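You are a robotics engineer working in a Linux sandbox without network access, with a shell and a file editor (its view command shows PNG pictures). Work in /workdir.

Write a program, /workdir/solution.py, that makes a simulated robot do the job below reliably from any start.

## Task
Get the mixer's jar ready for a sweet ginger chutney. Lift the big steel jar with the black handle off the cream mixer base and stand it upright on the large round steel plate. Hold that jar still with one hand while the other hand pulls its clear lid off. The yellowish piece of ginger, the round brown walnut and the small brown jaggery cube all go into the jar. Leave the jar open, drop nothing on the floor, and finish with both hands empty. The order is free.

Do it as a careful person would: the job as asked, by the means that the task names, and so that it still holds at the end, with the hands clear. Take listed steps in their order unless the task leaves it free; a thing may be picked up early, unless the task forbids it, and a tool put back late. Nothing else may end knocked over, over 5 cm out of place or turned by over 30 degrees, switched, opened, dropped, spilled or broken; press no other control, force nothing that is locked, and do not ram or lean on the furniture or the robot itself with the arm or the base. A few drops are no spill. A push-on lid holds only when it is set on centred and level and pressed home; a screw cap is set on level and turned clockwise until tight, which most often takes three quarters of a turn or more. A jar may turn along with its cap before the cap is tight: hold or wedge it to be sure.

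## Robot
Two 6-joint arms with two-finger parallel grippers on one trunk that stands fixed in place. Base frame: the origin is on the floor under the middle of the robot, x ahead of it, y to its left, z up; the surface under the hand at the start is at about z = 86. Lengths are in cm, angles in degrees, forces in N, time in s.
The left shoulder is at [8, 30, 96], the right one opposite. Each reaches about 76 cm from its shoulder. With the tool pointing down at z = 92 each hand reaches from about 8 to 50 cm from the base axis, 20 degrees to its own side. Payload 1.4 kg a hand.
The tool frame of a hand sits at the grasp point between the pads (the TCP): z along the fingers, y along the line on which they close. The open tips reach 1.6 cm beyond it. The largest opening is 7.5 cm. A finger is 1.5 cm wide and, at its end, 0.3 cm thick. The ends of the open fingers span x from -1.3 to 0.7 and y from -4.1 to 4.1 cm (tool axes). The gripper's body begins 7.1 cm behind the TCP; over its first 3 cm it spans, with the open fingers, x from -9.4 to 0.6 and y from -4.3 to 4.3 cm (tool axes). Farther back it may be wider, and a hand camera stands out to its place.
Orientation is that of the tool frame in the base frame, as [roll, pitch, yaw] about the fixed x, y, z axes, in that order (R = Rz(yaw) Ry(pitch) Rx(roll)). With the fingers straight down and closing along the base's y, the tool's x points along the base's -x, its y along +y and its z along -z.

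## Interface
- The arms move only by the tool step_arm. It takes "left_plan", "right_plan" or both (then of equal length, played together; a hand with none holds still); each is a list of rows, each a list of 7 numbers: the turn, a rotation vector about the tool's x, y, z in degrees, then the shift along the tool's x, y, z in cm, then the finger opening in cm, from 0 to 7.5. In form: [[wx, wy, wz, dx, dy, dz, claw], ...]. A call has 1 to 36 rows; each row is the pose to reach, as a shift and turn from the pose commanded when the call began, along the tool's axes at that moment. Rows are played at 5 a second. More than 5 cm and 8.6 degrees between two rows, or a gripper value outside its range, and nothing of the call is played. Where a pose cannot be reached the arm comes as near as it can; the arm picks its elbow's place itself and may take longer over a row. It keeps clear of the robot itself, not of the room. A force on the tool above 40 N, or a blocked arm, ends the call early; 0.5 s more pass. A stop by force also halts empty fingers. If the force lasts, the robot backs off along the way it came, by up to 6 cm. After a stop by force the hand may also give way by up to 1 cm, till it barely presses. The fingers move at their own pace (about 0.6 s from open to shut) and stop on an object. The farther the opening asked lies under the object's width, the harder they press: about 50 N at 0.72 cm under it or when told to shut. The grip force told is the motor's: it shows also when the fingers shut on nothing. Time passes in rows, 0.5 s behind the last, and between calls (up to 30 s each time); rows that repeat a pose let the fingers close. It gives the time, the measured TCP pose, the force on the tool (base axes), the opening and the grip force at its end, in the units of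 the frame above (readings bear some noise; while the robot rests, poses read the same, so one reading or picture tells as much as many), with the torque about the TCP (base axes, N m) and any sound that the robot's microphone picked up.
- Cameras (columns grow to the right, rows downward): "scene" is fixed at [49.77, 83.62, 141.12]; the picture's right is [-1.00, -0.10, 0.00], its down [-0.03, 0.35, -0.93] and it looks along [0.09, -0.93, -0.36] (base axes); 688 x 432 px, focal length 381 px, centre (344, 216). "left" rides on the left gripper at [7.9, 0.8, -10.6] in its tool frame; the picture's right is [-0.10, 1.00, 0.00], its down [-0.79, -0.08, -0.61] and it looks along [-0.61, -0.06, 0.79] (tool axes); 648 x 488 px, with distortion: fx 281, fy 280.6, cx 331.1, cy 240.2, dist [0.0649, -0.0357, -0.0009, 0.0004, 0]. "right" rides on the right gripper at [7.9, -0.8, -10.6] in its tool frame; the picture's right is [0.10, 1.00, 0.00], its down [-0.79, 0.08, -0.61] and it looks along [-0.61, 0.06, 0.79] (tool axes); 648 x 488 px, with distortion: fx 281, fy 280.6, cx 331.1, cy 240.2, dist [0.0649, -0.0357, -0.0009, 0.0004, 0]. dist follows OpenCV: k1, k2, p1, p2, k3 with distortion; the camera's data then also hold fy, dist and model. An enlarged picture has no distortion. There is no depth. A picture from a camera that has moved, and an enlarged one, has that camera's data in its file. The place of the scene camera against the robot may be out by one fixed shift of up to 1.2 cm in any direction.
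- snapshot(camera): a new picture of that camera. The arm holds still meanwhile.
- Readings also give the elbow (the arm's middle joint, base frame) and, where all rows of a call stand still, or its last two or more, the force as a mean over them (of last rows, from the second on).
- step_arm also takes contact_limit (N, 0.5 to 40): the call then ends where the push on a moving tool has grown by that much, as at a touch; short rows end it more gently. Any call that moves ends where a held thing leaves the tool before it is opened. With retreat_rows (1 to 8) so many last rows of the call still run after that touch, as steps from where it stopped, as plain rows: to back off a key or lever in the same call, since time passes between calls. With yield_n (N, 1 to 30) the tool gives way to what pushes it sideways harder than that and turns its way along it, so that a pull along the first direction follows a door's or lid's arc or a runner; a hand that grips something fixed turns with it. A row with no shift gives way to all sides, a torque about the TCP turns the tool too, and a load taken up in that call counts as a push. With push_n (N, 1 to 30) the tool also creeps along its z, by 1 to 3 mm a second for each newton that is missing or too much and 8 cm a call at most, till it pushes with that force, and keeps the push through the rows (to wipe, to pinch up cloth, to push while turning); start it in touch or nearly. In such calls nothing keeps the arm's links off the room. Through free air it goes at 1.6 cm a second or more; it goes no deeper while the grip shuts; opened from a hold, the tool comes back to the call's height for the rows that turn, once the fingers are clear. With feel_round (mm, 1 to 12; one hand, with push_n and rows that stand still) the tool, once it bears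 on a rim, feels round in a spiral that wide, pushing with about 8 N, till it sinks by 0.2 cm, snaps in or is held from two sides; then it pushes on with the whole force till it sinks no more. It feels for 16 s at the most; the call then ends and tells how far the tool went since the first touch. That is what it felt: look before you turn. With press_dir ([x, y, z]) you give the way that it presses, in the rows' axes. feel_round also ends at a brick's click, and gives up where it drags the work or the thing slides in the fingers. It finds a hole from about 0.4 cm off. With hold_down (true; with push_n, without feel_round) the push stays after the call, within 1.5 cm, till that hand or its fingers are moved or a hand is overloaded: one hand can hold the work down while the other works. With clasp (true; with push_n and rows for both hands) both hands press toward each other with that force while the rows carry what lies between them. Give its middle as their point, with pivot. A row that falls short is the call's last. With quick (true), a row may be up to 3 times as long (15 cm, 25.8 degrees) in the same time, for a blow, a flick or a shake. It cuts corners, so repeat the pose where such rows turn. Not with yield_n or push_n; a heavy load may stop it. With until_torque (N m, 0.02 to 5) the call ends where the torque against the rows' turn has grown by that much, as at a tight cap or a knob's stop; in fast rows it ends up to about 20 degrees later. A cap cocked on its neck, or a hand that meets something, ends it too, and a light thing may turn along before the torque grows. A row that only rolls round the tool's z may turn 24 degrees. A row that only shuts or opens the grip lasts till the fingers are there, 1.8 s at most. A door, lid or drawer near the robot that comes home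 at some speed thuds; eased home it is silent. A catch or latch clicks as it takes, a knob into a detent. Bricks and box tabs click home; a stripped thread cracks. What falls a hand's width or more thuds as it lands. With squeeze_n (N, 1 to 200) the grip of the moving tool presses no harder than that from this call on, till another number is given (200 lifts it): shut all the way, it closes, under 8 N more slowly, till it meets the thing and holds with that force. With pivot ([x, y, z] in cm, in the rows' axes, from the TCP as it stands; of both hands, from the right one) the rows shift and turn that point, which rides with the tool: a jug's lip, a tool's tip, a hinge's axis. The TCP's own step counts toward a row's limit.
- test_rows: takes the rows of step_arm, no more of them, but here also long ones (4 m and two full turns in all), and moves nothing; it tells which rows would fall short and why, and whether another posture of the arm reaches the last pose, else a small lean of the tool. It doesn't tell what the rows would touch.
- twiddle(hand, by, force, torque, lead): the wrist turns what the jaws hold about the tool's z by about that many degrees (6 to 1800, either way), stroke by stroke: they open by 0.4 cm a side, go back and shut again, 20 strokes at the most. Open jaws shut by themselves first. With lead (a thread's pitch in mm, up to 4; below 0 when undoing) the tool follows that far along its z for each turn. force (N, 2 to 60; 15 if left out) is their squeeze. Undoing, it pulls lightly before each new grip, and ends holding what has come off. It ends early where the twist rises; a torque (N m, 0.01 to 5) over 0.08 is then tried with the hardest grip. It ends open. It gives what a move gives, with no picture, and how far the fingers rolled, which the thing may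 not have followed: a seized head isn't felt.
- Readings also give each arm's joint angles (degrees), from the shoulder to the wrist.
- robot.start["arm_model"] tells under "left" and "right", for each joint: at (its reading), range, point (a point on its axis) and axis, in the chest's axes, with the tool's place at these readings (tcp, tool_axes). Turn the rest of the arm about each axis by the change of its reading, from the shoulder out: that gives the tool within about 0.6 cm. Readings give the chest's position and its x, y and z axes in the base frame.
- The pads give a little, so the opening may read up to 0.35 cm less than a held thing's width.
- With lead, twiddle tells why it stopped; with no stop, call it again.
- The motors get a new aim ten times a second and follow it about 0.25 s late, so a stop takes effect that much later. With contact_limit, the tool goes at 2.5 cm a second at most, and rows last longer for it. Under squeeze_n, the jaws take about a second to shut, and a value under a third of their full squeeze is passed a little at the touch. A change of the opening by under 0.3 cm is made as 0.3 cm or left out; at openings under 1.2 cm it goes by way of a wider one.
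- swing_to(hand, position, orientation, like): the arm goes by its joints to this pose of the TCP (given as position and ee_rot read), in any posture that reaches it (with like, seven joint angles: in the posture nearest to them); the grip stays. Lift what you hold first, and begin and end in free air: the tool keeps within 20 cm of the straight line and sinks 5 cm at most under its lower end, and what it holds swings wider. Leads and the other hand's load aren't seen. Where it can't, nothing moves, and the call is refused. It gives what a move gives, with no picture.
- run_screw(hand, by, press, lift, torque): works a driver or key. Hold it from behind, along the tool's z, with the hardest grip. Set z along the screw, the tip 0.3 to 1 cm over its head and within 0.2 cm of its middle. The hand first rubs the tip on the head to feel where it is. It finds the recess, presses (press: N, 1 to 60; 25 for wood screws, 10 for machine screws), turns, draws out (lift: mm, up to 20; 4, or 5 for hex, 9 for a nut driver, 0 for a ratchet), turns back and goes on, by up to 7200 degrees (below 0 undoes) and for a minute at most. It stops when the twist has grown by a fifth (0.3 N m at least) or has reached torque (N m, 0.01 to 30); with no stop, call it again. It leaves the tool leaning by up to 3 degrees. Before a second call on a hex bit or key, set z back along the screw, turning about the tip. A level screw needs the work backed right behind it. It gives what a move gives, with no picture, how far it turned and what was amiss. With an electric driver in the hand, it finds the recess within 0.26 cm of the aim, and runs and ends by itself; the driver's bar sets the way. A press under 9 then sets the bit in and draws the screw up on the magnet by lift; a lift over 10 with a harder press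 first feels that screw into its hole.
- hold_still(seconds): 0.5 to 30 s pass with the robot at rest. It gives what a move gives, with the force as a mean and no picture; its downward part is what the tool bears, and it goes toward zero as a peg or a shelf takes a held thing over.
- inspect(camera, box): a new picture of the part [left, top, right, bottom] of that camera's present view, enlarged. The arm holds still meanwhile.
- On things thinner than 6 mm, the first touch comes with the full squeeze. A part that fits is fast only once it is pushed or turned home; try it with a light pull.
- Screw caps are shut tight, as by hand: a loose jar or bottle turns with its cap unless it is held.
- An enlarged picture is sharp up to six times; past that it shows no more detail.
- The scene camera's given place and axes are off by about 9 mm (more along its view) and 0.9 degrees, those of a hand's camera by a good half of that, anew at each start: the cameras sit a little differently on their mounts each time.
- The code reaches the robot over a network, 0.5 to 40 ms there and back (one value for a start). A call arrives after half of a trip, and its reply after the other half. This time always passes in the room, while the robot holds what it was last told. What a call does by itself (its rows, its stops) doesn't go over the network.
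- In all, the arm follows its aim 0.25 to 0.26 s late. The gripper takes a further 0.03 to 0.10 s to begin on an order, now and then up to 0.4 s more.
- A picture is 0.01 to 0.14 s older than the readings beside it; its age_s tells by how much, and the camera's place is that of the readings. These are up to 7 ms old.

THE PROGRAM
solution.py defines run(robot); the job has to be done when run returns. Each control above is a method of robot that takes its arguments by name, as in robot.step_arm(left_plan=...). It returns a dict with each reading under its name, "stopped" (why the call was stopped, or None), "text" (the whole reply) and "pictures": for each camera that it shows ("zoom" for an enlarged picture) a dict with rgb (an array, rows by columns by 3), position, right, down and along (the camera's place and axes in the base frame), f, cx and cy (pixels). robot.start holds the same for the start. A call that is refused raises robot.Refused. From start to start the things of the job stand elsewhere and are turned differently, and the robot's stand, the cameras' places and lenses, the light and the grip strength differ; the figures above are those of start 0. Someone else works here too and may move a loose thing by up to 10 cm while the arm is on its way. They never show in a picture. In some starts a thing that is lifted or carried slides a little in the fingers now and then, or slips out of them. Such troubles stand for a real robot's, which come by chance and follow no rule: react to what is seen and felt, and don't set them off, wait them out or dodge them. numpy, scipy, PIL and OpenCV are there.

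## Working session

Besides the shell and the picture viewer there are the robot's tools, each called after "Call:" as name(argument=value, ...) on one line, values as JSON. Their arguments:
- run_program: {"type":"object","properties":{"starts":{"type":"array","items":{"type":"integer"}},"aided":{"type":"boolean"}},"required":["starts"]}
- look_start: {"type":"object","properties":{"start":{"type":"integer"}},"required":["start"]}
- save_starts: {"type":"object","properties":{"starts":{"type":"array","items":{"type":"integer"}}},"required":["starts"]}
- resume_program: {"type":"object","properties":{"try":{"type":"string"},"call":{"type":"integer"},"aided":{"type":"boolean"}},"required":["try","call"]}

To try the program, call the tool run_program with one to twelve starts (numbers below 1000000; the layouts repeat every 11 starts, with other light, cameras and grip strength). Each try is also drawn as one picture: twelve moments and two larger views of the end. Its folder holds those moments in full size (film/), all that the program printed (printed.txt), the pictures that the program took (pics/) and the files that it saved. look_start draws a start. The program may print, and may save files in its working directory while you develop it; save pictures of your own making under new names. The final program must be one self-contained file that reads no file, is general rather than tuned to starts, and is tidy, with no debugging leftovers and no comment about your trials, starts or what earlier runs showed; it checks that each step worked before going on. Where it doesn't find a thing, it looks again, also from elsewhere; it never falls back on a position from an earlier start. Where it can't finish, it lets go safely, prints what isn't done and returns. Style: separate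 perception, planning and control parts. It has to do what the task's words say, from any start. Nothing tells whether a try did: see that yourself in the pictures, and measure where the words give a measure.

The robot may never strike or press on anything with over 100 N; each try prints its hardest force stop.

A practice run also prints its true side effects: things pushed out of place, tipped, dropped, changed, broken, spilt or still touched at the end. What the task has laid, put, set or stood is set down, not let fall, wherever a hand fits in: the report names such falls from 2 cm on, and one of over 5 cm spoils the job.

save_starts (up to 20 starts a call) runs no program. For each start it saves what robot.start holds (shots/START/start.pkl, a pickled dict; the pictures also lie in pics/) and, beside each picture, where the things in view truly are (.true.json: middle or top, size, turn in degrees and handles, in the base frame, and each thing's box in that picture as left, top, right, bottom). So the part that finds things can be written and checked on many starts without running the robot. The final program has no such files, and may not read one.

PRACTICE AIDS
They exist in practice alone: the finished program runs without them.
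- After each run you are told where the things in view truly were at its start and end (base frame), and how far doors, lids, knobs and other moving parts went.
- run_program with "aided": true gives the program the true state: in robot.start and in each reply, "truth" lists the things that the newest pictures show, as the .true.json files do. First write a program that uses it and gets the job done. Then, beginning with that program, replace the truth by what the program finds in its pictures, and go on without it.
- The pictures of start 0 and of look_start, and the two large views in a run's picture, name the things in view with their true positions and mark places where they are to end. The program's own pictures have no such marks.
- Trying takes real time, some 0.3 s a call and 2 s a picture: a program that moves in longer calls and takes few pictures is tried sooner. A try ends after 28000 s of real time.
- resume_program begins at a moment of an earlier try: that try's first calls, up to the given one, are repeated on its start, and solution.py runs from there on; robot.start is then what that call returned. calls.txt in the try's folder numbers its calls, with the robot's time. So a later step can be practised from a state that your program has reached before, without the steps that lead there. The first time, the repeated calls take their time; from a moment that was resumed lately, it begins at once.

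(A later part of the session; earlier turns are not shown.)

```bash
cd /workdir && ls . src dev exp tools data && wc -l src/*.py && cat src/a_head.py src/b_kinematics.py src/c_view.py
```

```text
.:
data
dev
exp
pics
runs
shots
solution.py
src
start0
tools
v

data:
C.pkl
ba.pkl
ba_res.pkl
c11.pkl
c12.pkl
c13.pkl
c15.pkl
c16.pkl
c17.pkl
c18.pkl
c19.pkl
c20.pkl
c21.pkl
cal.pkl
r11.pkl
r12.pkl
r13.pkl
r15.pkl
r16.pkl
r17.pkl
r18.pkl
r19.pkl
r20.pkl
r21.pkl
s1.pkl
s10.pkl
s2.pkl
s22.pkl
s4.pkl
s5.pkl
s6.pkl
s7.pkl
s8.pkl
s9.pkl
sc11.pkl

dev:
lib.py
t1.py
t10.py
t11.py
t12.py
t13.py
t14.py
t2.py
t3.py
t4.py
t5.py
t6.py
t7.py
t8.py
t9.py
wrap.py

exp:
e1.py
e2.py
e3.py
e4.py
e5.py
e6.py
e7.py
e8.py

src:
a_head.py
b_kinematics.py
c_view.py
d_calib.py
e_outline.py
f_counter.py
g_space.py
h_plan.py

tools:
ba.py
ba2.py
base.py
cam.py
kin.py
lay.py
mont.py
per.py
t1.py
t2.py
t3.py
view.py
   33 src/a_head.py
  127 src/b_kinematics.py
  105 src/c_view.py
  186 src/d_calib.py
  173 src/e_outline.py
  162 src/f_counter.py
  188 src/g_space.py
  286 src/h_plan.py
 1260 total
"""Stand the mixer's jar on the plate, pull its lid off and put the ingredients in.

Lengths are in cm, angles in degrees and forces in N, all in the base frame.
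Parts: measures, kinematics, perception, planning, control and the job itself.
"""
import itertools
from dataclasses import dataclass, field, replace

import cv2
import numpy as np
from scipy.sparse.csgraph import dijkstra
from scipy.spatial import cKDTree
from scipy.spatial.transform import Rotation

# ======================================================================================
# Measures
# ======================================================================================

HANDS = ("left", "right")
OTHER = {"left": "right", "right": "left"}
OUTWARD = {"left": 1, "right": -1}
UP = np.array([0.0, 0.0, 1.0])
WIDE_OPEN = 7.5
COUNTER_Z = 86.0

# The things of the job. Heights on the jar count from its foot.
MIXER_SEAT_Z = COUNTER_Z + 15.0
PLATE_FLOOR_Z = COUNTER_Z + 0.4
PLATE_RADIUS, PLATE_HEIGHT = 12.2, 1.6
JAR_RADIUS, JAR_HEIGHT, JAR_FOOT_RADIUS = 6.55, 15.0, 4.85
HANDLE_REACH, HANDLE_RADIUS, HANDLE_LOW, HANDLE_HIGH = 10.85, 0.83, 5.05, 13.75
LID_RADIUS, LID_HEIGHT, KNOB_RADIUS = 6.9, 4.0, 1.65


# ======================================================================================
# Kinematics
# ======================================================================================

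READING_OFFSET = 0.8 * UP  # over the counter, the arms stand this much higher than they read
ARM_BASE = {hand: np.array([6.0, 30.0 * OUTWARD[hand], 96.0]) + READING_OFFSET for hand in HANDS}
LINKS = np.array([[2, 0, 0], [0, 0, 26.4], [24.5, 0, 6], [7.4, 0, 0], [0, 0, 0]], float)
WRIST_TO_TCP = np.array([4.4, 0.0, 16.62])
JOINT_LOW = np.array([-145, -88, 14.5, -88, -88, -118.0])
JOINT_HIGH = np.array([145, 118, 175, 88, 88, 118.0])
STIFFNESS = np.radians([8000, 8000, 8000, 1000, 1000, 1000])  # N cm per degree
LEVEL_TOOL = np.array([[0, 0, 1.0], [0, 1, 0], [-1, 0, 0]])


def unit(v):
    return v / np.maximum(np.linalg.norm(v, axis=-1, keepdims=True), 1e-9)


def toward(heading):
    """Level unit vector for a compass heading."""
    a = np.radians(heading)
    return np.stack([np.cos(a), np.sin(a), np.zeros_like(a)], -1)


def bearing(v):
    return np.degrees(np.arctan2(v[..., 1], v[..., 0]))


def level_length(v):
    return np.hypot(v[..., 0], v[..., 1])


def wrap(angle, period=360):
    return (angle + period / 2) % period - period / 2


def at_height(point, z):
    point = np.array(point, float)
    point[..., 2] = z
    return point


def arm_distance(points):
    """Level distance to the nearer arm's base."""
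    return np.min([level_length(points - base) for base in ARM_BASE.values()], axis=0)


def turn(axis, angle):
    """Rotation matrices about the coordinate axis 0, 1 or 2."""
    a = np.radians(angle)
    i, j = (axis + 1) % 3, (axis + 2) % 3
    m = np.zeros(np.shape(a) + (3, 3))
    m[..., axis, axis] = 1
    m[..., i, i] = m[..., j, j] = np.cos(a)
    m[..., j, i], m[..., i, j] = np.sin(a), -np.sin(a)
    return m


def rotate(matrices, vectors):
    return np.einsum("...ij,...j->...i", matrices, vectors)


def tool_axes(heading, pitch, roll=0):
    """Tool pointing along a heading, pitched below the level, camera underneath."""
    return turn(2, heading) @ turn(1, pitch) @ LEVEL_TOOL @ turn(2, roll)


def chain(hand, q):
    """Joint origins, joint axes, TCP and tool axes for joint angles q (..., 6)."""
    q = np.asarray(q, float)
    point = np.broadcast_to(ARM_BASE[hand], q.shape[:-1] + (3,))
    frame, origins, axes = np.eye(3), [], []
    for j, (axis, zero) in enumerate(((2, 0), (1, 0), (1, -90), (1, 0), (2, 0))):
        frame = frame @ turn(axis, q[..., j] + zero)
        origins.append(point)
        axes.append(frame[..., axis])
        point = point + frame @ LINKS[j]
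    frame = frame @ LEVEL_TOOL @ turn(2, q[..., 5])
    return (np.stack(origins + [point], -2), np.stack(axes + [frame[..., 2]], -2),
            point + frame @ WRIST_TO_TCP, frame)


def forward(hand, q):
    return chain(hand, q)[2:]


def inverse(hand, position, axes, margin=0.0):
    """Joint angles for tool poses; NaN where a joint would come within margin of its end."""
    wrist = position - axes @ WRIST_TO_TCP - ARM_BASE[hand]
    yaw = bearing(wrist)
    local = turn(2, -yaw) @ axes
    swing = np.degrees(np.arcsin(np.clip(local[..., 1, 2], -1, 1)))
    dip = np.arctan2(-local[..., 2, 2], local[..., 0, 2])
    out = level_length(wrist) - LINKS[0, 0] - LINKS[3, 0] * np.cos(dip)
    rise = wrist[..., 2] + LINKS[3, 0] * np.sin(dip)
    upper, fore = np.linalg.norm(LINKS[1:3], axis=1)
    cosine = (out ** 2 + rise ** 2 - upper ** 2 - fore ** 2) / (2 * upper * fore)
    bend = np.arccos(np.clip(cosine, -1, 1))
    shoulder = np.degrees(np.arctan2(out, rise)
                          - np.arctan2(fore * np.sin(bend), upper + fore * np.cos(bend)))
    elbow = np.degrees(bend + np.arctan2(LINKS[2, 2], LINKS[2, 0]))
    dip = np.degrees(dip)
    rest = np.swapaxes(turn(1, dip) @ turn(2, swing) @ LEVEL_TOOL, -1, -2) @ local
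    q = np.stack([yaw, shoulder, elbow, dip - shoulder - elbow + 90, swing,
                  bearing(rest[..., 0])], -1)
    inside = ((q >= JOINT_LOW + margin) & (q <= JOINT_HIGH - margin)).all(-1)
    return np.where((inside & (abs(cosine) <= 1))[..., None], q, np.nan)


def lever_arms(hand, q, point):
    """Travel of a point that rides with the tool, per radian of each joint (..., 6, 3)."""
    origins, axes = chain(hand, q)[:2]
    return np.cross(axes, point[..., None, :] - origins)


def own_torque(hand, q):
    """Rough torque of the arm's own weight on each joint, in N m."""
    origins, axes, tcp, _ = chain(hand, q)
    ends = np.concatenate([origins[..., 1:, :], tcp[..., None, :]], -2)
    torque = np.zeros(np.shape(q))
    for link, weight, share in ((1, 14, 0.5), (2, 10, 0.5), (3, 8, 0.7), (5, 9, 0.35)):
        middle = origins[..., link, :] * (1 - share) + ends[..., link, :] * share
        lever = np.cross(axes, middle[..., None, :] - origins)[..., 2]
        torque[..., :link + 1] -= weight * lever[..., :link + 1] / 100
    return torque


# ======================================================================================
# Perception: pictures
# ======================================================================================

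EDGE_DIRECTIONS = 12
FINGERTIPS = np.array([[0.5, 3.9, 1.55], [0.5, -3.9, 1.55]])


def finger_corners(gap, side):
    """Corners of one wedge-shaped finger, in the tool frame."""
    corners = np.array([(0.7, 0, 1.6), (0.7, 0.3, 1.6), (-1.3, 0, 1.6), (0.6, 2.8, -5),
                        (0.6, 2.8, -7.5), (0.6, 0, -7.5), (-9.4, 0, -5.5), (-9.4, 0, -8)])
    return (corners + [0, gap / 2, 0]) * [1, side, 1]


class View:
    """An undistorted picture from a hand camera, with the camera's pose."""

    def __init__(self, picture, hand, joints, gap, load):
        self.hand, self.joints, self.gap, self.load = hand, joints, gap, load
        self.focal = np.array([picture["f"], picture.get("fy", picture["f"])])
        self.centre = np.array([picture["cx"], picture["cy"]])
        self.position = np.array(picture["position"], float) + READING_OFFSET
        self.axes = Rotation.from_matrix(
            np.transpose([picture["right"], picture["down"], picture["along"]])).as_matrix()
        tcp, tool = forward(hand, joints)
        self.mount = ((self.position - tcp) @ tool, tool.T @ self.axes)

        self.rgb = np.ascontiguousarray(picture["rgb"])
        self.clear = np.full(self.rgb.shape[:2], 255, np.uint8)
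        if picture.get("dist") is not None:
            lens = np.array([[self.focal[0], 0, self.centre[0]],
                             [0, self.focal[1], self.centre[1]], [0, 0, 1]])
            self.rgb, self.clear = (cv2.undistort(image, lens, np.array(picture["dist"], float))
                                    for image in (self.rgb, self.clear))
        self._frame = self.clear
        self._edges = {}

    def mask_gripper(self, tcp, tool):
        """Note which pixels the hand's own gripper leaves clear."""
        clear = self._frame.copy()
        body = np.array(list(itertools.product((0.6, -9.4), (-4.6, 4.6), (-5.4, -12))))
        for part in (finger_corners(self.gap, 1), finger_corners(self.gap, -1), body):
            corners = np.clip(self.project(tcp + part @ tool.T), -3e4, 3e4).astype(np.int32)
            cv2.fillConvexPoly(clear, cv2.convexHull(corners), 0)
        self.clear = cv2.erode(clear, np.ones((3, 3)), borderValue=0) > 250

    def project(self, points):
        local = (points - self.position) @ self.axes
        return self.centre + self.focal * local[..., :2] / np.maximum(local[..., 2:], 1e-2)

    def local_rays(self, pixels):
        slope = (np.asarray(pixels, float) - self.centre) / self.focal
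        return unit(np.concatenate([slope, np.ones_like(slope[..., :1])], -1))

    def rays(self, pixels):
        return self.local_rays(pixels) @ self.axes.T

    def on_plane(self, pixels, z):
        rays = self.rays(pixels)
        return self.position + rays * (z - self.position[2]) / np.minimum(rays[..., 2:], -1e-3)

    def index(self, pixels):
        """Row and column for each pixel, kept inside the picture."""
        rows, columns = self.clear.shape
        return (np.clip(np.rint(pixels[..., 1]), 0, rows - 1).astype(int),
                np.clip(np.rint(pixels[..., 0]), 0, columns - 1).astype(int))

    def shows(self, points):
        return self.clear[self.index(self.project(points))]

    def features(self):
        """Rays (camera frame) and descriptors of distinctive spots."""
        grey = cv2.createCLAHE(2, (4, 4)).apply(cv2.cvtColor(self.rgb, cv2.COLOR_RGB2GRAY))
        mask = cv2.erode(self.clear.astype(np.uint8), np.ones((15, 15)))
        spots, looks = cv2.SIFT_create(1500, contrastThreshold=0.015).detectAndCompute(grey, mask)
        if len(spots) < 20:
            return None
        return (self.local_rays([spot.pt for spot in spots]),
                np.sqrt(looks / looks.sum(1, keepdims=True)))

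    def edges(self, spread):
        """Edge strength (0 to 255) for each direction of the edge's normal, blurred by spread."""
        if spread not in self._edges:
            image = cv2.GaussianBlur(np.log(self.rgb.astype(np.float32) + 25), (0, 0), 1.0)
            gx, gy = (cv2.Sobel(image, cv2.CV_32F, k, 1 - k) / 8 for k in (1, 0))
            xx, yy, xy = (cv2.transform(product, np.full((1, 3), 1 / 3))
                          for product in (gx * gx, gy * gy, gx * gy))
            angle, power = 0.5 * np.arctan2(2 * xy, xx - yy), xx + yy
            rows, columns = np.indices(power.shape, np.float32)
            crest = self.clear.copy()
            for way in (1, -1):
                crest &= power >= cv2.remap(power, columns + way * np.cos(angle),
                                            rows + way * np.sin(angle), cv2.INTER_LINEAR)
            strength, angle = power[crest] / (power[crest] + 0.022 ** 2), angle[crest]
            layers = []
            for normal in np.arange(EDGE_DIRECTIONS) * np.pi / EDGE_DIRECTIONS:
                layer = np.zeros_like(power)
                layer[crest] = strength * np.cos(angle - normal) ** 20
                blurred = cv2.GaussianBlur(layer, (0, 0), spread)
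                layers.append(cv2.convertScaleAbs(blurred, alpha=255 * 2.5 * spread))
            self._edges[spread] = np.stack(layers, -1)
        return self._edges[spread]
```

```bash
cd /workdir && cat src/d_calib.py src/e_outline.py
```

```text
# ======================================================================================
# Perception: where the hands truly are
# ======================================================================================


def epipolar_error(baseline, rays_a, rays_b):
    """Angle (radians) by which two rays from the ends of a baseline miss each other."""
    normal_a, normal_b = np.cross(unit(baseline), rays_a), np.cross(unit(baseline), rays_b)
    return (normal_a * rays_b).sum(-1) / np.sqrt((normal_a ** 2 + normal_b ** 2).sum(-1) + 1e-4)


def common_spots(view_a, features_a, view_b, features_b):
    """Rays, in each camera's frame, to the spots that both views show."""
    likeness = features_a[1] @ features_b[1].T
    first = np.arange(len(likeness))
    second = likeness.argmax(1)
    best = likeness[first, second]
    mutual = likeness.argmax(0)[second] == first
    likeness[first, second] = 0
    keep = mutual & (1 - best < 0.78 ** 2 * (1 - likeness.max(1)))
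    a, b = features_a[0][first[keep]], features_b[0][second[keep]]
    error = epipolar_error(view_b.position - view_a.position, a @ view_a.axes.T, b @ view_b.axes.T)
    keep = (abs(error) < 0.09) & (np.linalg.norm(a - b, axis=1) > 0.01)
    if keep.sum() < 12:
        return None
    a, b = a[keep], b[keep]
    _, inliers = cv2.findEssentialMat(a[:, :2] / a[:, 2:], b[:, :2] / b[:, 2:], np.eye(3),
                                      cv2.RANSAC, 0.999, 0.004)
    if inliers is None or np.count_nonzero(inliers) < 12:
        return None
    keep = np.flatnonzero(inliers)
    keep = keep[::len(keep) // 70 + 1]
    return a[keep], b[keep]


def fingertip_rays(views):
    """Rays (camera frame) to the open fingertips: they stay dark while the scenery changes."""
    view = views[0]
    grey = np.sort([other.rgb.mean(2) for other in views], axis=0)[len(views) // 3:].mean(0)
    grey = cv2.GaussianBlur(grey, (0, 0), 0.7)
    rays = []
    for tip in FINGERTIPS:
        root = tip * [1, 1.15, 1] - [0.3, 0, 4]
        local = (np.array([tip, root]) - view.mount[0]) @ view.mount[1]
        (u, v), (root_u, root_v) = np.rint(view.centre + view.focal * local[:, :2] / local[:, 2:]).astype(int)
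        finger, scenery = grey[root_v, root_u], np.median(grey[v - 25:v + 5, u - 25:u + 25])
        _, labels = cv2.connectedComponents((grey < (finger + scenery) / 2).astype(np.uint8))
        rows, columns = np.nonzero(labels[v - 25:v + 25, u - 30:u + 30] == labels[root_v, root_u])
        if scenery < finger + 20 or not len(rows) or rows[0] == 0 or (rows < rows[0] + 3).sum() > 25:
            return None
        rays.append(view.local_rays([u - 30 + columns[rows < rows[0] + 2].mean(), v - 25 + rows[0]]))
    return np.array(rays)


class Calibration:
    """Learns from overlapping pictures how far each arm lies off its motor readings.

    Per arm it estimates six joint offsets, the give of six joints under load and the
    camera's seat on its mount; per picture, the play that is left in the joints.
    """

    ARM_PRIOR = np.r_[np.zeros(7), 0.025, 0.025, 0.5, 0.5, 0.5, np.zeros(6)]
    ARM_SPREAD = np.array([0.9, 0.9, 0.9, 2.5, 2.5, 2.5, 1e-3, 0.04, 0.06, 0.4, 0.4, 0.4,
                           0.35, 0.35, 0.35, 0.35, 0.35, 0.35])
    PLAY_SPREAD = np.array([0.12, 0.12, 0.12, 0.3, 0.3, 0.3])
    RAY_NOISE = 0.002

    def __init__(self):
        self.arms = np.tile(self.ARM_PRIOR, (2, 1))
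        self.play = np.zeros((0, 6))
        self.views, self.features, self.matches = [], [], []
        self.fingertips = {}  # hand: (camera mount, rays to the tips)
        self.landmarks = []  # (height, [(view, ray in its camera frame), ...])

    def joint_error(self, hand, joints, load=0.0):
        """True joint angles less their readings; load is the outer torque in N m."""
        arm = self.arms[HANDS.index(hand)]
        return arm[:6] + arm[6:12] * (own_torque(hand, joints) + load)

    def place(self, view, play=0.0):
        """Give the view the pose that its camera truly had."""
        arm = self.arms[HANDS.index(view.hand)]
        error = self.joint_error(view.hand, view.joints, view.load)
        tcp, tool = forward(view.hand, view.joints + error + play)
        view.position = tcp + tool @ (view.mount[0] + arm[12:15])
        view.axes = tool @ Rotation.from_rotvec(arm[15:], degrees=True).as_matrix() @ view.mount[1]
        return tcp, tool

    def add(self, view):
        view.mask_gripper(*self.place(view))
        features = view.features()
        if features is None:
            return
        for i, (other, other_features) in enumerate(zip(self.views, self.features)):
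            if (np.linalg.norm(view.position - other.position) > 3
                    and view.axes[:, 2] @ other.axes[:, 2] > 0.2):
                rays = common_spots(other, other_features, view, features)
                if rays is not None:
                    count = len(rays[0])
                    self.matches.append((np.full(count, i), np.full(count, len(self.views)), *rays))
        self.views.append(view)
        self.features.append(features)
        self.play = np.vstack([self.play, np.zeros(6)])

    def _pose_slopes(self):
        """Shift (cm) and turn (radians) of every camera per unit of every parameter."""
        count = len(self.views)
        slopes = np.zeros((count, 6, 36 + 6 * count))
        for i, view in enumerate(self.views):
            _, axes, _, tool = chain(view.hand, view.joints)
            joints = np.radians(np.hstack([lever_arms(view.hand, view.joints, view.position), axes]).T)
            first = 18 * HANDS.index(view.hand)
            slopes[i, :, first:first + 6] = slopes[i, :, 36 + 6 * i:42 + 6 * i] = joints
            slopes[i, :, first + 6:first + 12] = joints * (own_torque(view.hand, view.joints) + view.load)
            slopes[i, :3, first + 12:first + 15] = tool
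            slopes[i, 3:, first + 15:first + 18] = np.radians(tool)
        return slopes.reshape(6 * count, -1)

    def _match_errors(self):
        """Epipolar errors, and their slopes with respect to the camera poses."""
        a, b, rays_a, rays_b = (np.concatenate(part) for part in zip(*self.matches))
        positions = np.array([view.position for view in self.views])
        axes = np.array([view.axes for view in self.views])
        base, rays_a, rays_b = positions[b] - positions[a], rotate(axes[a], rays_a), rotate(axes[b], rays_b)
        error = epipolar_error(base, rays_a, rays_b)
        rows, slopes = np.arange(len(a)), np.zeros((len(a), len(self.views), 6))
        for k, nudge in enumerate(np.eye(3) * 1e-5):
            slopes[rows, b, k] = epipolar_error(base + nudge, rays_a, rays_b) - error
            slopes[rows, a, k] = -slopes[rows, b, k]
            slopes[rows, a, 3 + k] = epipolar_error(base, rays_a + np.cross(nudge, rays_a), rays_b) - error
            slopes[rows, b, 3 + k] = epipolar_error(base, rays_a, rays_b + np.cross(nudge, rays_b)) - error
        return error / self.RAY_NOISE, slopes.reshape(len(a), -1) / 1e-5 / self.RAY_NOISE

    def _landmark_errors(self, height, sightings):
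        """How far the rays to a point of known height pass it, and the slopes of that."""
        count = len(sightings)
        rays = np.array([view.axes @ ray for view, ray in sightings])
        eyes = np.array([view.position for view, _ in sightings])
        across = np.eye(3) - rays[:, :, None] * rays[:, None]
        level = np.linalg.lstsq(across[..., :2].reshape(-1, 2),
                                rotate(across, eyes - height * UP).ravel(), rcond=None)[0]
        sight = np.r_[level, height] - eyes
        across /= np.linalg.norm(sight, axis=1)[:, None, None]
        slopes = np.zeros((count, 3, len(self.views), 6))
        for k, (view, _) in enumerate(sightings):
            slopes[k, :, self.views.index(view)] = np.hstack([-across[k], np.cross(np.eye(3), rays[k])])
        loose = across[..., :2].reshape(-1, 2)
        firm = (np.eye(3 * count) - loose @ np.linalg.pinv(loose)) / self.RAY_NOISE
        return firm @ rotate(across, sight).ravel(), firm @ slopes.reshape(3 * count, -1)

    def _fingertip_errors(self, hand):
        """How far the rays to the fingertips pass them, and the slopes for the camera's seat."""
        (eye, axes), rays = self.fingertips[hand]
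        seat = self.arms[HANDS.index(hand), 12:]

        def miss(change):
            turned = Rotation.from_rotvec(change[3:], degrees=True).apply(rays @ axes.T)
            return (unit(FINGERTIPS - eye - change[:3]) - turned).ravel() / (2 * self.RAY_NOISE)

        return miss(seat), np.transpose([miss(seat + 1e-4 * k) - miss(seat) for k in np.eye(6)]) / 1e-4

    def solve(self, tolerances=(16, 8, 4, 2, 1.5, 1, 1)):
        """Gauss-Newton steps that forgive wrong matches less and less."""
        if not self.matches:
            return
        count = len(self.views)
        trust = np.r_[self.ARM_SPREAD, self.ARM_SPREAD, np.tile(self.PLAY_SPREAD, count)] ** -2
        for tolerance in tolerances:
            poses = self._pose_slopes()
            terms = [(*self._match_errors(), poses, tolerance)]
            terms += [(*self._landmark_errors(*mark), poses, 2 * tolerance) for mark in self.landmarks]
            terms += [(*self._fingertip_errors(hand), np.eye(6, len(trust), 18 * HANDS.index(hand) + 12),
                       2 * tolerance) for hand in self.fingertips]
            curvature = np.diag(trust)
            gradient = trust * np.r_[(self.arms - self.ARM_PRIOR).ravel(), self.play.ravel()]
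            for error, slopes, to_parameters, scale in terms:
                weighted = slopes.T / (1 + (error / scale) ** 2)
                curvature += to_parameters.T @ (weighted @ slopes) @ to_parameters
                gradient += to_parameters.T @ (weighted @ error)
            step = np.linalg.solve(curvature, gradient)
            self.arms -= step[:36].reshape(2, 18)
            self.play -= step[36:].reshape(count, 6)
            for view, play in zip(self.views, self.play):
                self.place(view, play)


# ======================================================================================
# Perception: the jar, its lid and the plate, by their outlines
#
# An outline is a pair (points, tangents) about the thing's foot, as seen from an eye.
# ======================================================================================


def arc(radius, height, middle, span, count):
    angles = middle + span * ((np.arange(count) + 0.5) / count - 0.5)
    return radius * toward(angles) + height * UP, toward(angles + 90)


def stroke(start, end, count):
    share = (np.arange(count)[:, None] + 0.5) / count
    return start + share * (end - start), np.tile(unit(end - start), (count, 1))


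def joined(parts):
    return tuple(np.concatenate(column) for column in zip(*parts))


def flanks(eye, lower, upper, count):
    """Both sides of a cone between two (radius, height) circles."""
    half = np.degrees(np.arccos(min(0.99, upper[0] / level_length(eye))))
    sides = toward(bearing(eye) + np.array([half, -half]))
    return joined(stroke(lower[0] * side + lower[1] * UP, upper[0] * side + upper[1] * UP, count)
                  for side in sides)


def hidden_by_jar(eye, points):
    sight = points - eye
    share = np.clip(-(sight[:, :2] @ eye[:2]) / (sight[:, :2] ** 2).sum(1), 0, 1)
    nearest = eye + share[:, None] * sight
    return (level_length(nearest) < JAR_RADIUS) & (nearest[:, 2] < JAR_HEIGHT + 1)


def plate_outline(eye):
    return joined([arc(PLATE_RADIUS, PLATE_HEIGHT, 0, 360, 64),
                   arc(10.9, 0.35, bearing(eye) + 180, 200, 16)])


def lid_outline(eye):
    front = bearing(eye)
    parts = [arc(LID_RADIUS, 0, front, 160, 14), arc(LID_RADIUS, 1, front, 160, 10),
             flanks(eye, (LID_RADIUS, 0), (LID_RADIUS, 1), 1)]
    if eye[2] > 0:
        parts += [flanks(eye, (KNOB_RADIUS, 2.8), (KNOB_RADIUS, 3.8), 2),
                  arc(1.5, LID_HEIGHT, front + 180, 80, 3)]
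    return joined(parts)


def handle_outline(eye, yaw):
    out, low, high = toward(yaw), HANDLE_LOW * UP, HANDLE_HIGH * UP
    points, tangents = joined([
        stroke(HANDLE_REACH * out + low + UP, HANDLE_REACH * out + high - UP, 10),
        stroke(7 * out + high, 9.7 * out + high, 4), stroke(6.6 * out + low, 9.7 * out + low, 4)])
    aside = HANDLE_RADIUS * unit(np.cross(tangents, points - eye))
    points, tangents = joined([(points + aside, tangents), (points - aside, tangents)])
    seen = ~hidden_by_jar(eye, points)
    return points[seen], tangents[seen]


@dataclass
class Jar:
    foot: np.ndarray
    yaw: float = None  # the way its handle points
    lidded: bool = True
    seated: bool = True  # on the mixer base

    def outline(self, eye):
        front = bearing(eye)
        parts = [flanks(eye, (6.0, 4.6), (JAR_RADIUS, 14.6), 14)]
        if self.lidded:
            points, tangents = lid_outline(eye - JAR_HEIGHT * UP)
            parts.append((points + JAR_HEIGHT * UP, tangents))
        else:
            parts.append(arc(6.5, JAR_HEIGHT, front, 360 if eye[2] > JAR_HEIGHT else 140, 32))
        if self.seated:
            parts += [arc(5.6, 0, front, 130, 10), arc(5.4, 1.4, front, 130, 10)]
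        else:
            parts += [arc(JAR_FOOT_RADIUS, 0, front, 150, 14)]
        if self.yaw is not None:
            parts.append(handle_outline(eye, self.yaw))
        return joined(parts)


def edge_support(view, outline, near, places, spread):
    """For places close to near: summed edge strength along the outline, and its points in view."""
    points, tangents = outline
    along = view.project(near + points + 0.1 * tangents) - view.project(near + points)
    normal = np.rint(np.arctan2(along[:, 0], -along[:, 1]) * EDGE_DIRECTIONS / np.pi).astype(int)
    rows, columns = view.index(view.project(places[:, None] + points))
    seen = view.clear[rows, columns]
    strength = view.edges(spread)[rows, columns, normal % EDGE_DIRECTIONS] / 255
    return (strength * seen).sum(1), seen.sum(1)


def outline_match(views, model, near, places, spread):
    """How well (0 to 1) a thing at each place fits the views; what is out of sight counts little."""
    total, weight = np.zeros(len(places)), np.full(len(places), 10.0)
    for view in views:
        if unit(near - view.position) @ view.axes[:, 2] > 0.2:
            outline = model(view.position - near)
            strength, seen = edge_support(view, outline, near, places, spread)
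            unseen = 0.5 * (len(outline[0]) - seen) / len(views)
            total += strength + 0.2 * unseen
            weight += seen + unseen
    return total / weight


def lattice(extents, steps):
    lines = [np.arange(-np.ceil(extent / step), np.ceil(extent / step) + 1) * step
             for extent, step in zip(extents, np.broadcast_to(steps, 3))]
    return np.stack(np.meshgrid(*lines), -1).reshape(-1, 3)


def refine_place(views, model, place, slack):
    """Best place nearby, with a height that may be out by slack, and its match."""
    height = place[2]
    for step, spread in ((0.4, 3.0), (0.2, 1.2), (0.08, 1.2)):
        places = place + lattice((4 * step, 4 * step, 2 * step), step)
        match = outline_match(views, model, place, places, spread)
        best = np.argmax(match - 0.03 * ((places[:, 2] - height) / slack) ** 2)
        place = places[best]
    return place, match[best]


def locate(views, model, around, radius, slack=0.5):
    """Place and match of a thing within radius of a point, at about that point's height."""
    nearest = min(np.linalg.norm(view.position - around) for view in views) + radius
    cells = lattice((min(radius, 5), min(radius, 5), 0), np.clip(nearest / 60, 0.4, 1.25))
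    tiles = lattice((max(radius - 5, 0), max(radius - 5, 0), 0), 11)
    tiles = around + tiles[level_length(tiles) < radius + 5]
    places = np.concatenate([tile + cells for tile in tiles])
    match = np.concatenate([outline_match(views, model, tile, tile + cells, 3.0) for tile in tiles])
    peaks = []
    for _ in range(3):
        peak = places[match.argmax()]
        match[level_length(places - peak) < 1.6] = 0
        peaks.append(refine_place(views, model, peak, slack))
    return max(peaks, key=lambda found: found[1])


def sightings(views, model, place, height):
    """For each view that shows the thing well: the ray to its axis at that height over its foot."""
    found = []
    for view in views:
        if view.shows(place + model(view.position - place)[0]).mean() < 0.7:
            continue
        sight = unit(place + height * UP - view.position)
        aside = unit(np.cross(sight, UP))
        frame, best = np.array([aside, np.cross(aside, sight), sight]), place
        for step, spread in ((0.4, 3.0), (0.15, 1.2), (0.04, 1.2)):
            places = best + lattice((6 * step, 6 * step, 0), step) @ frame
            match = outline_match([view], model, best, places, spread)
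            best = places[match.argmax()]
        if match.max() > 0.4:
            found.append((view, unit(best + height * UP - view.position) @ view.axes))
    return found


def handle_yaw(views, foot, yaws):
    """The likeliest of these yaws for the jar's handle, and how much edge speaks for it."""
    evidence = np.zeros(len(yaws))
    for view in views:
        if view.shows(foot + 9 * UP + HANDLE_REACH * toward(yaws)).any():
            for i, yaw in enumerate(yaws):
                outline = handle_outline(view.position - foot, yaw)
                strength, seen = edge_support(view, outline, foot, foot[None], 1.2)
                evidence[i] += strength[0] - 0.35 * seen[0]
    return float(wrap(yaws[evidence.argmax()])), evidence.max()
```

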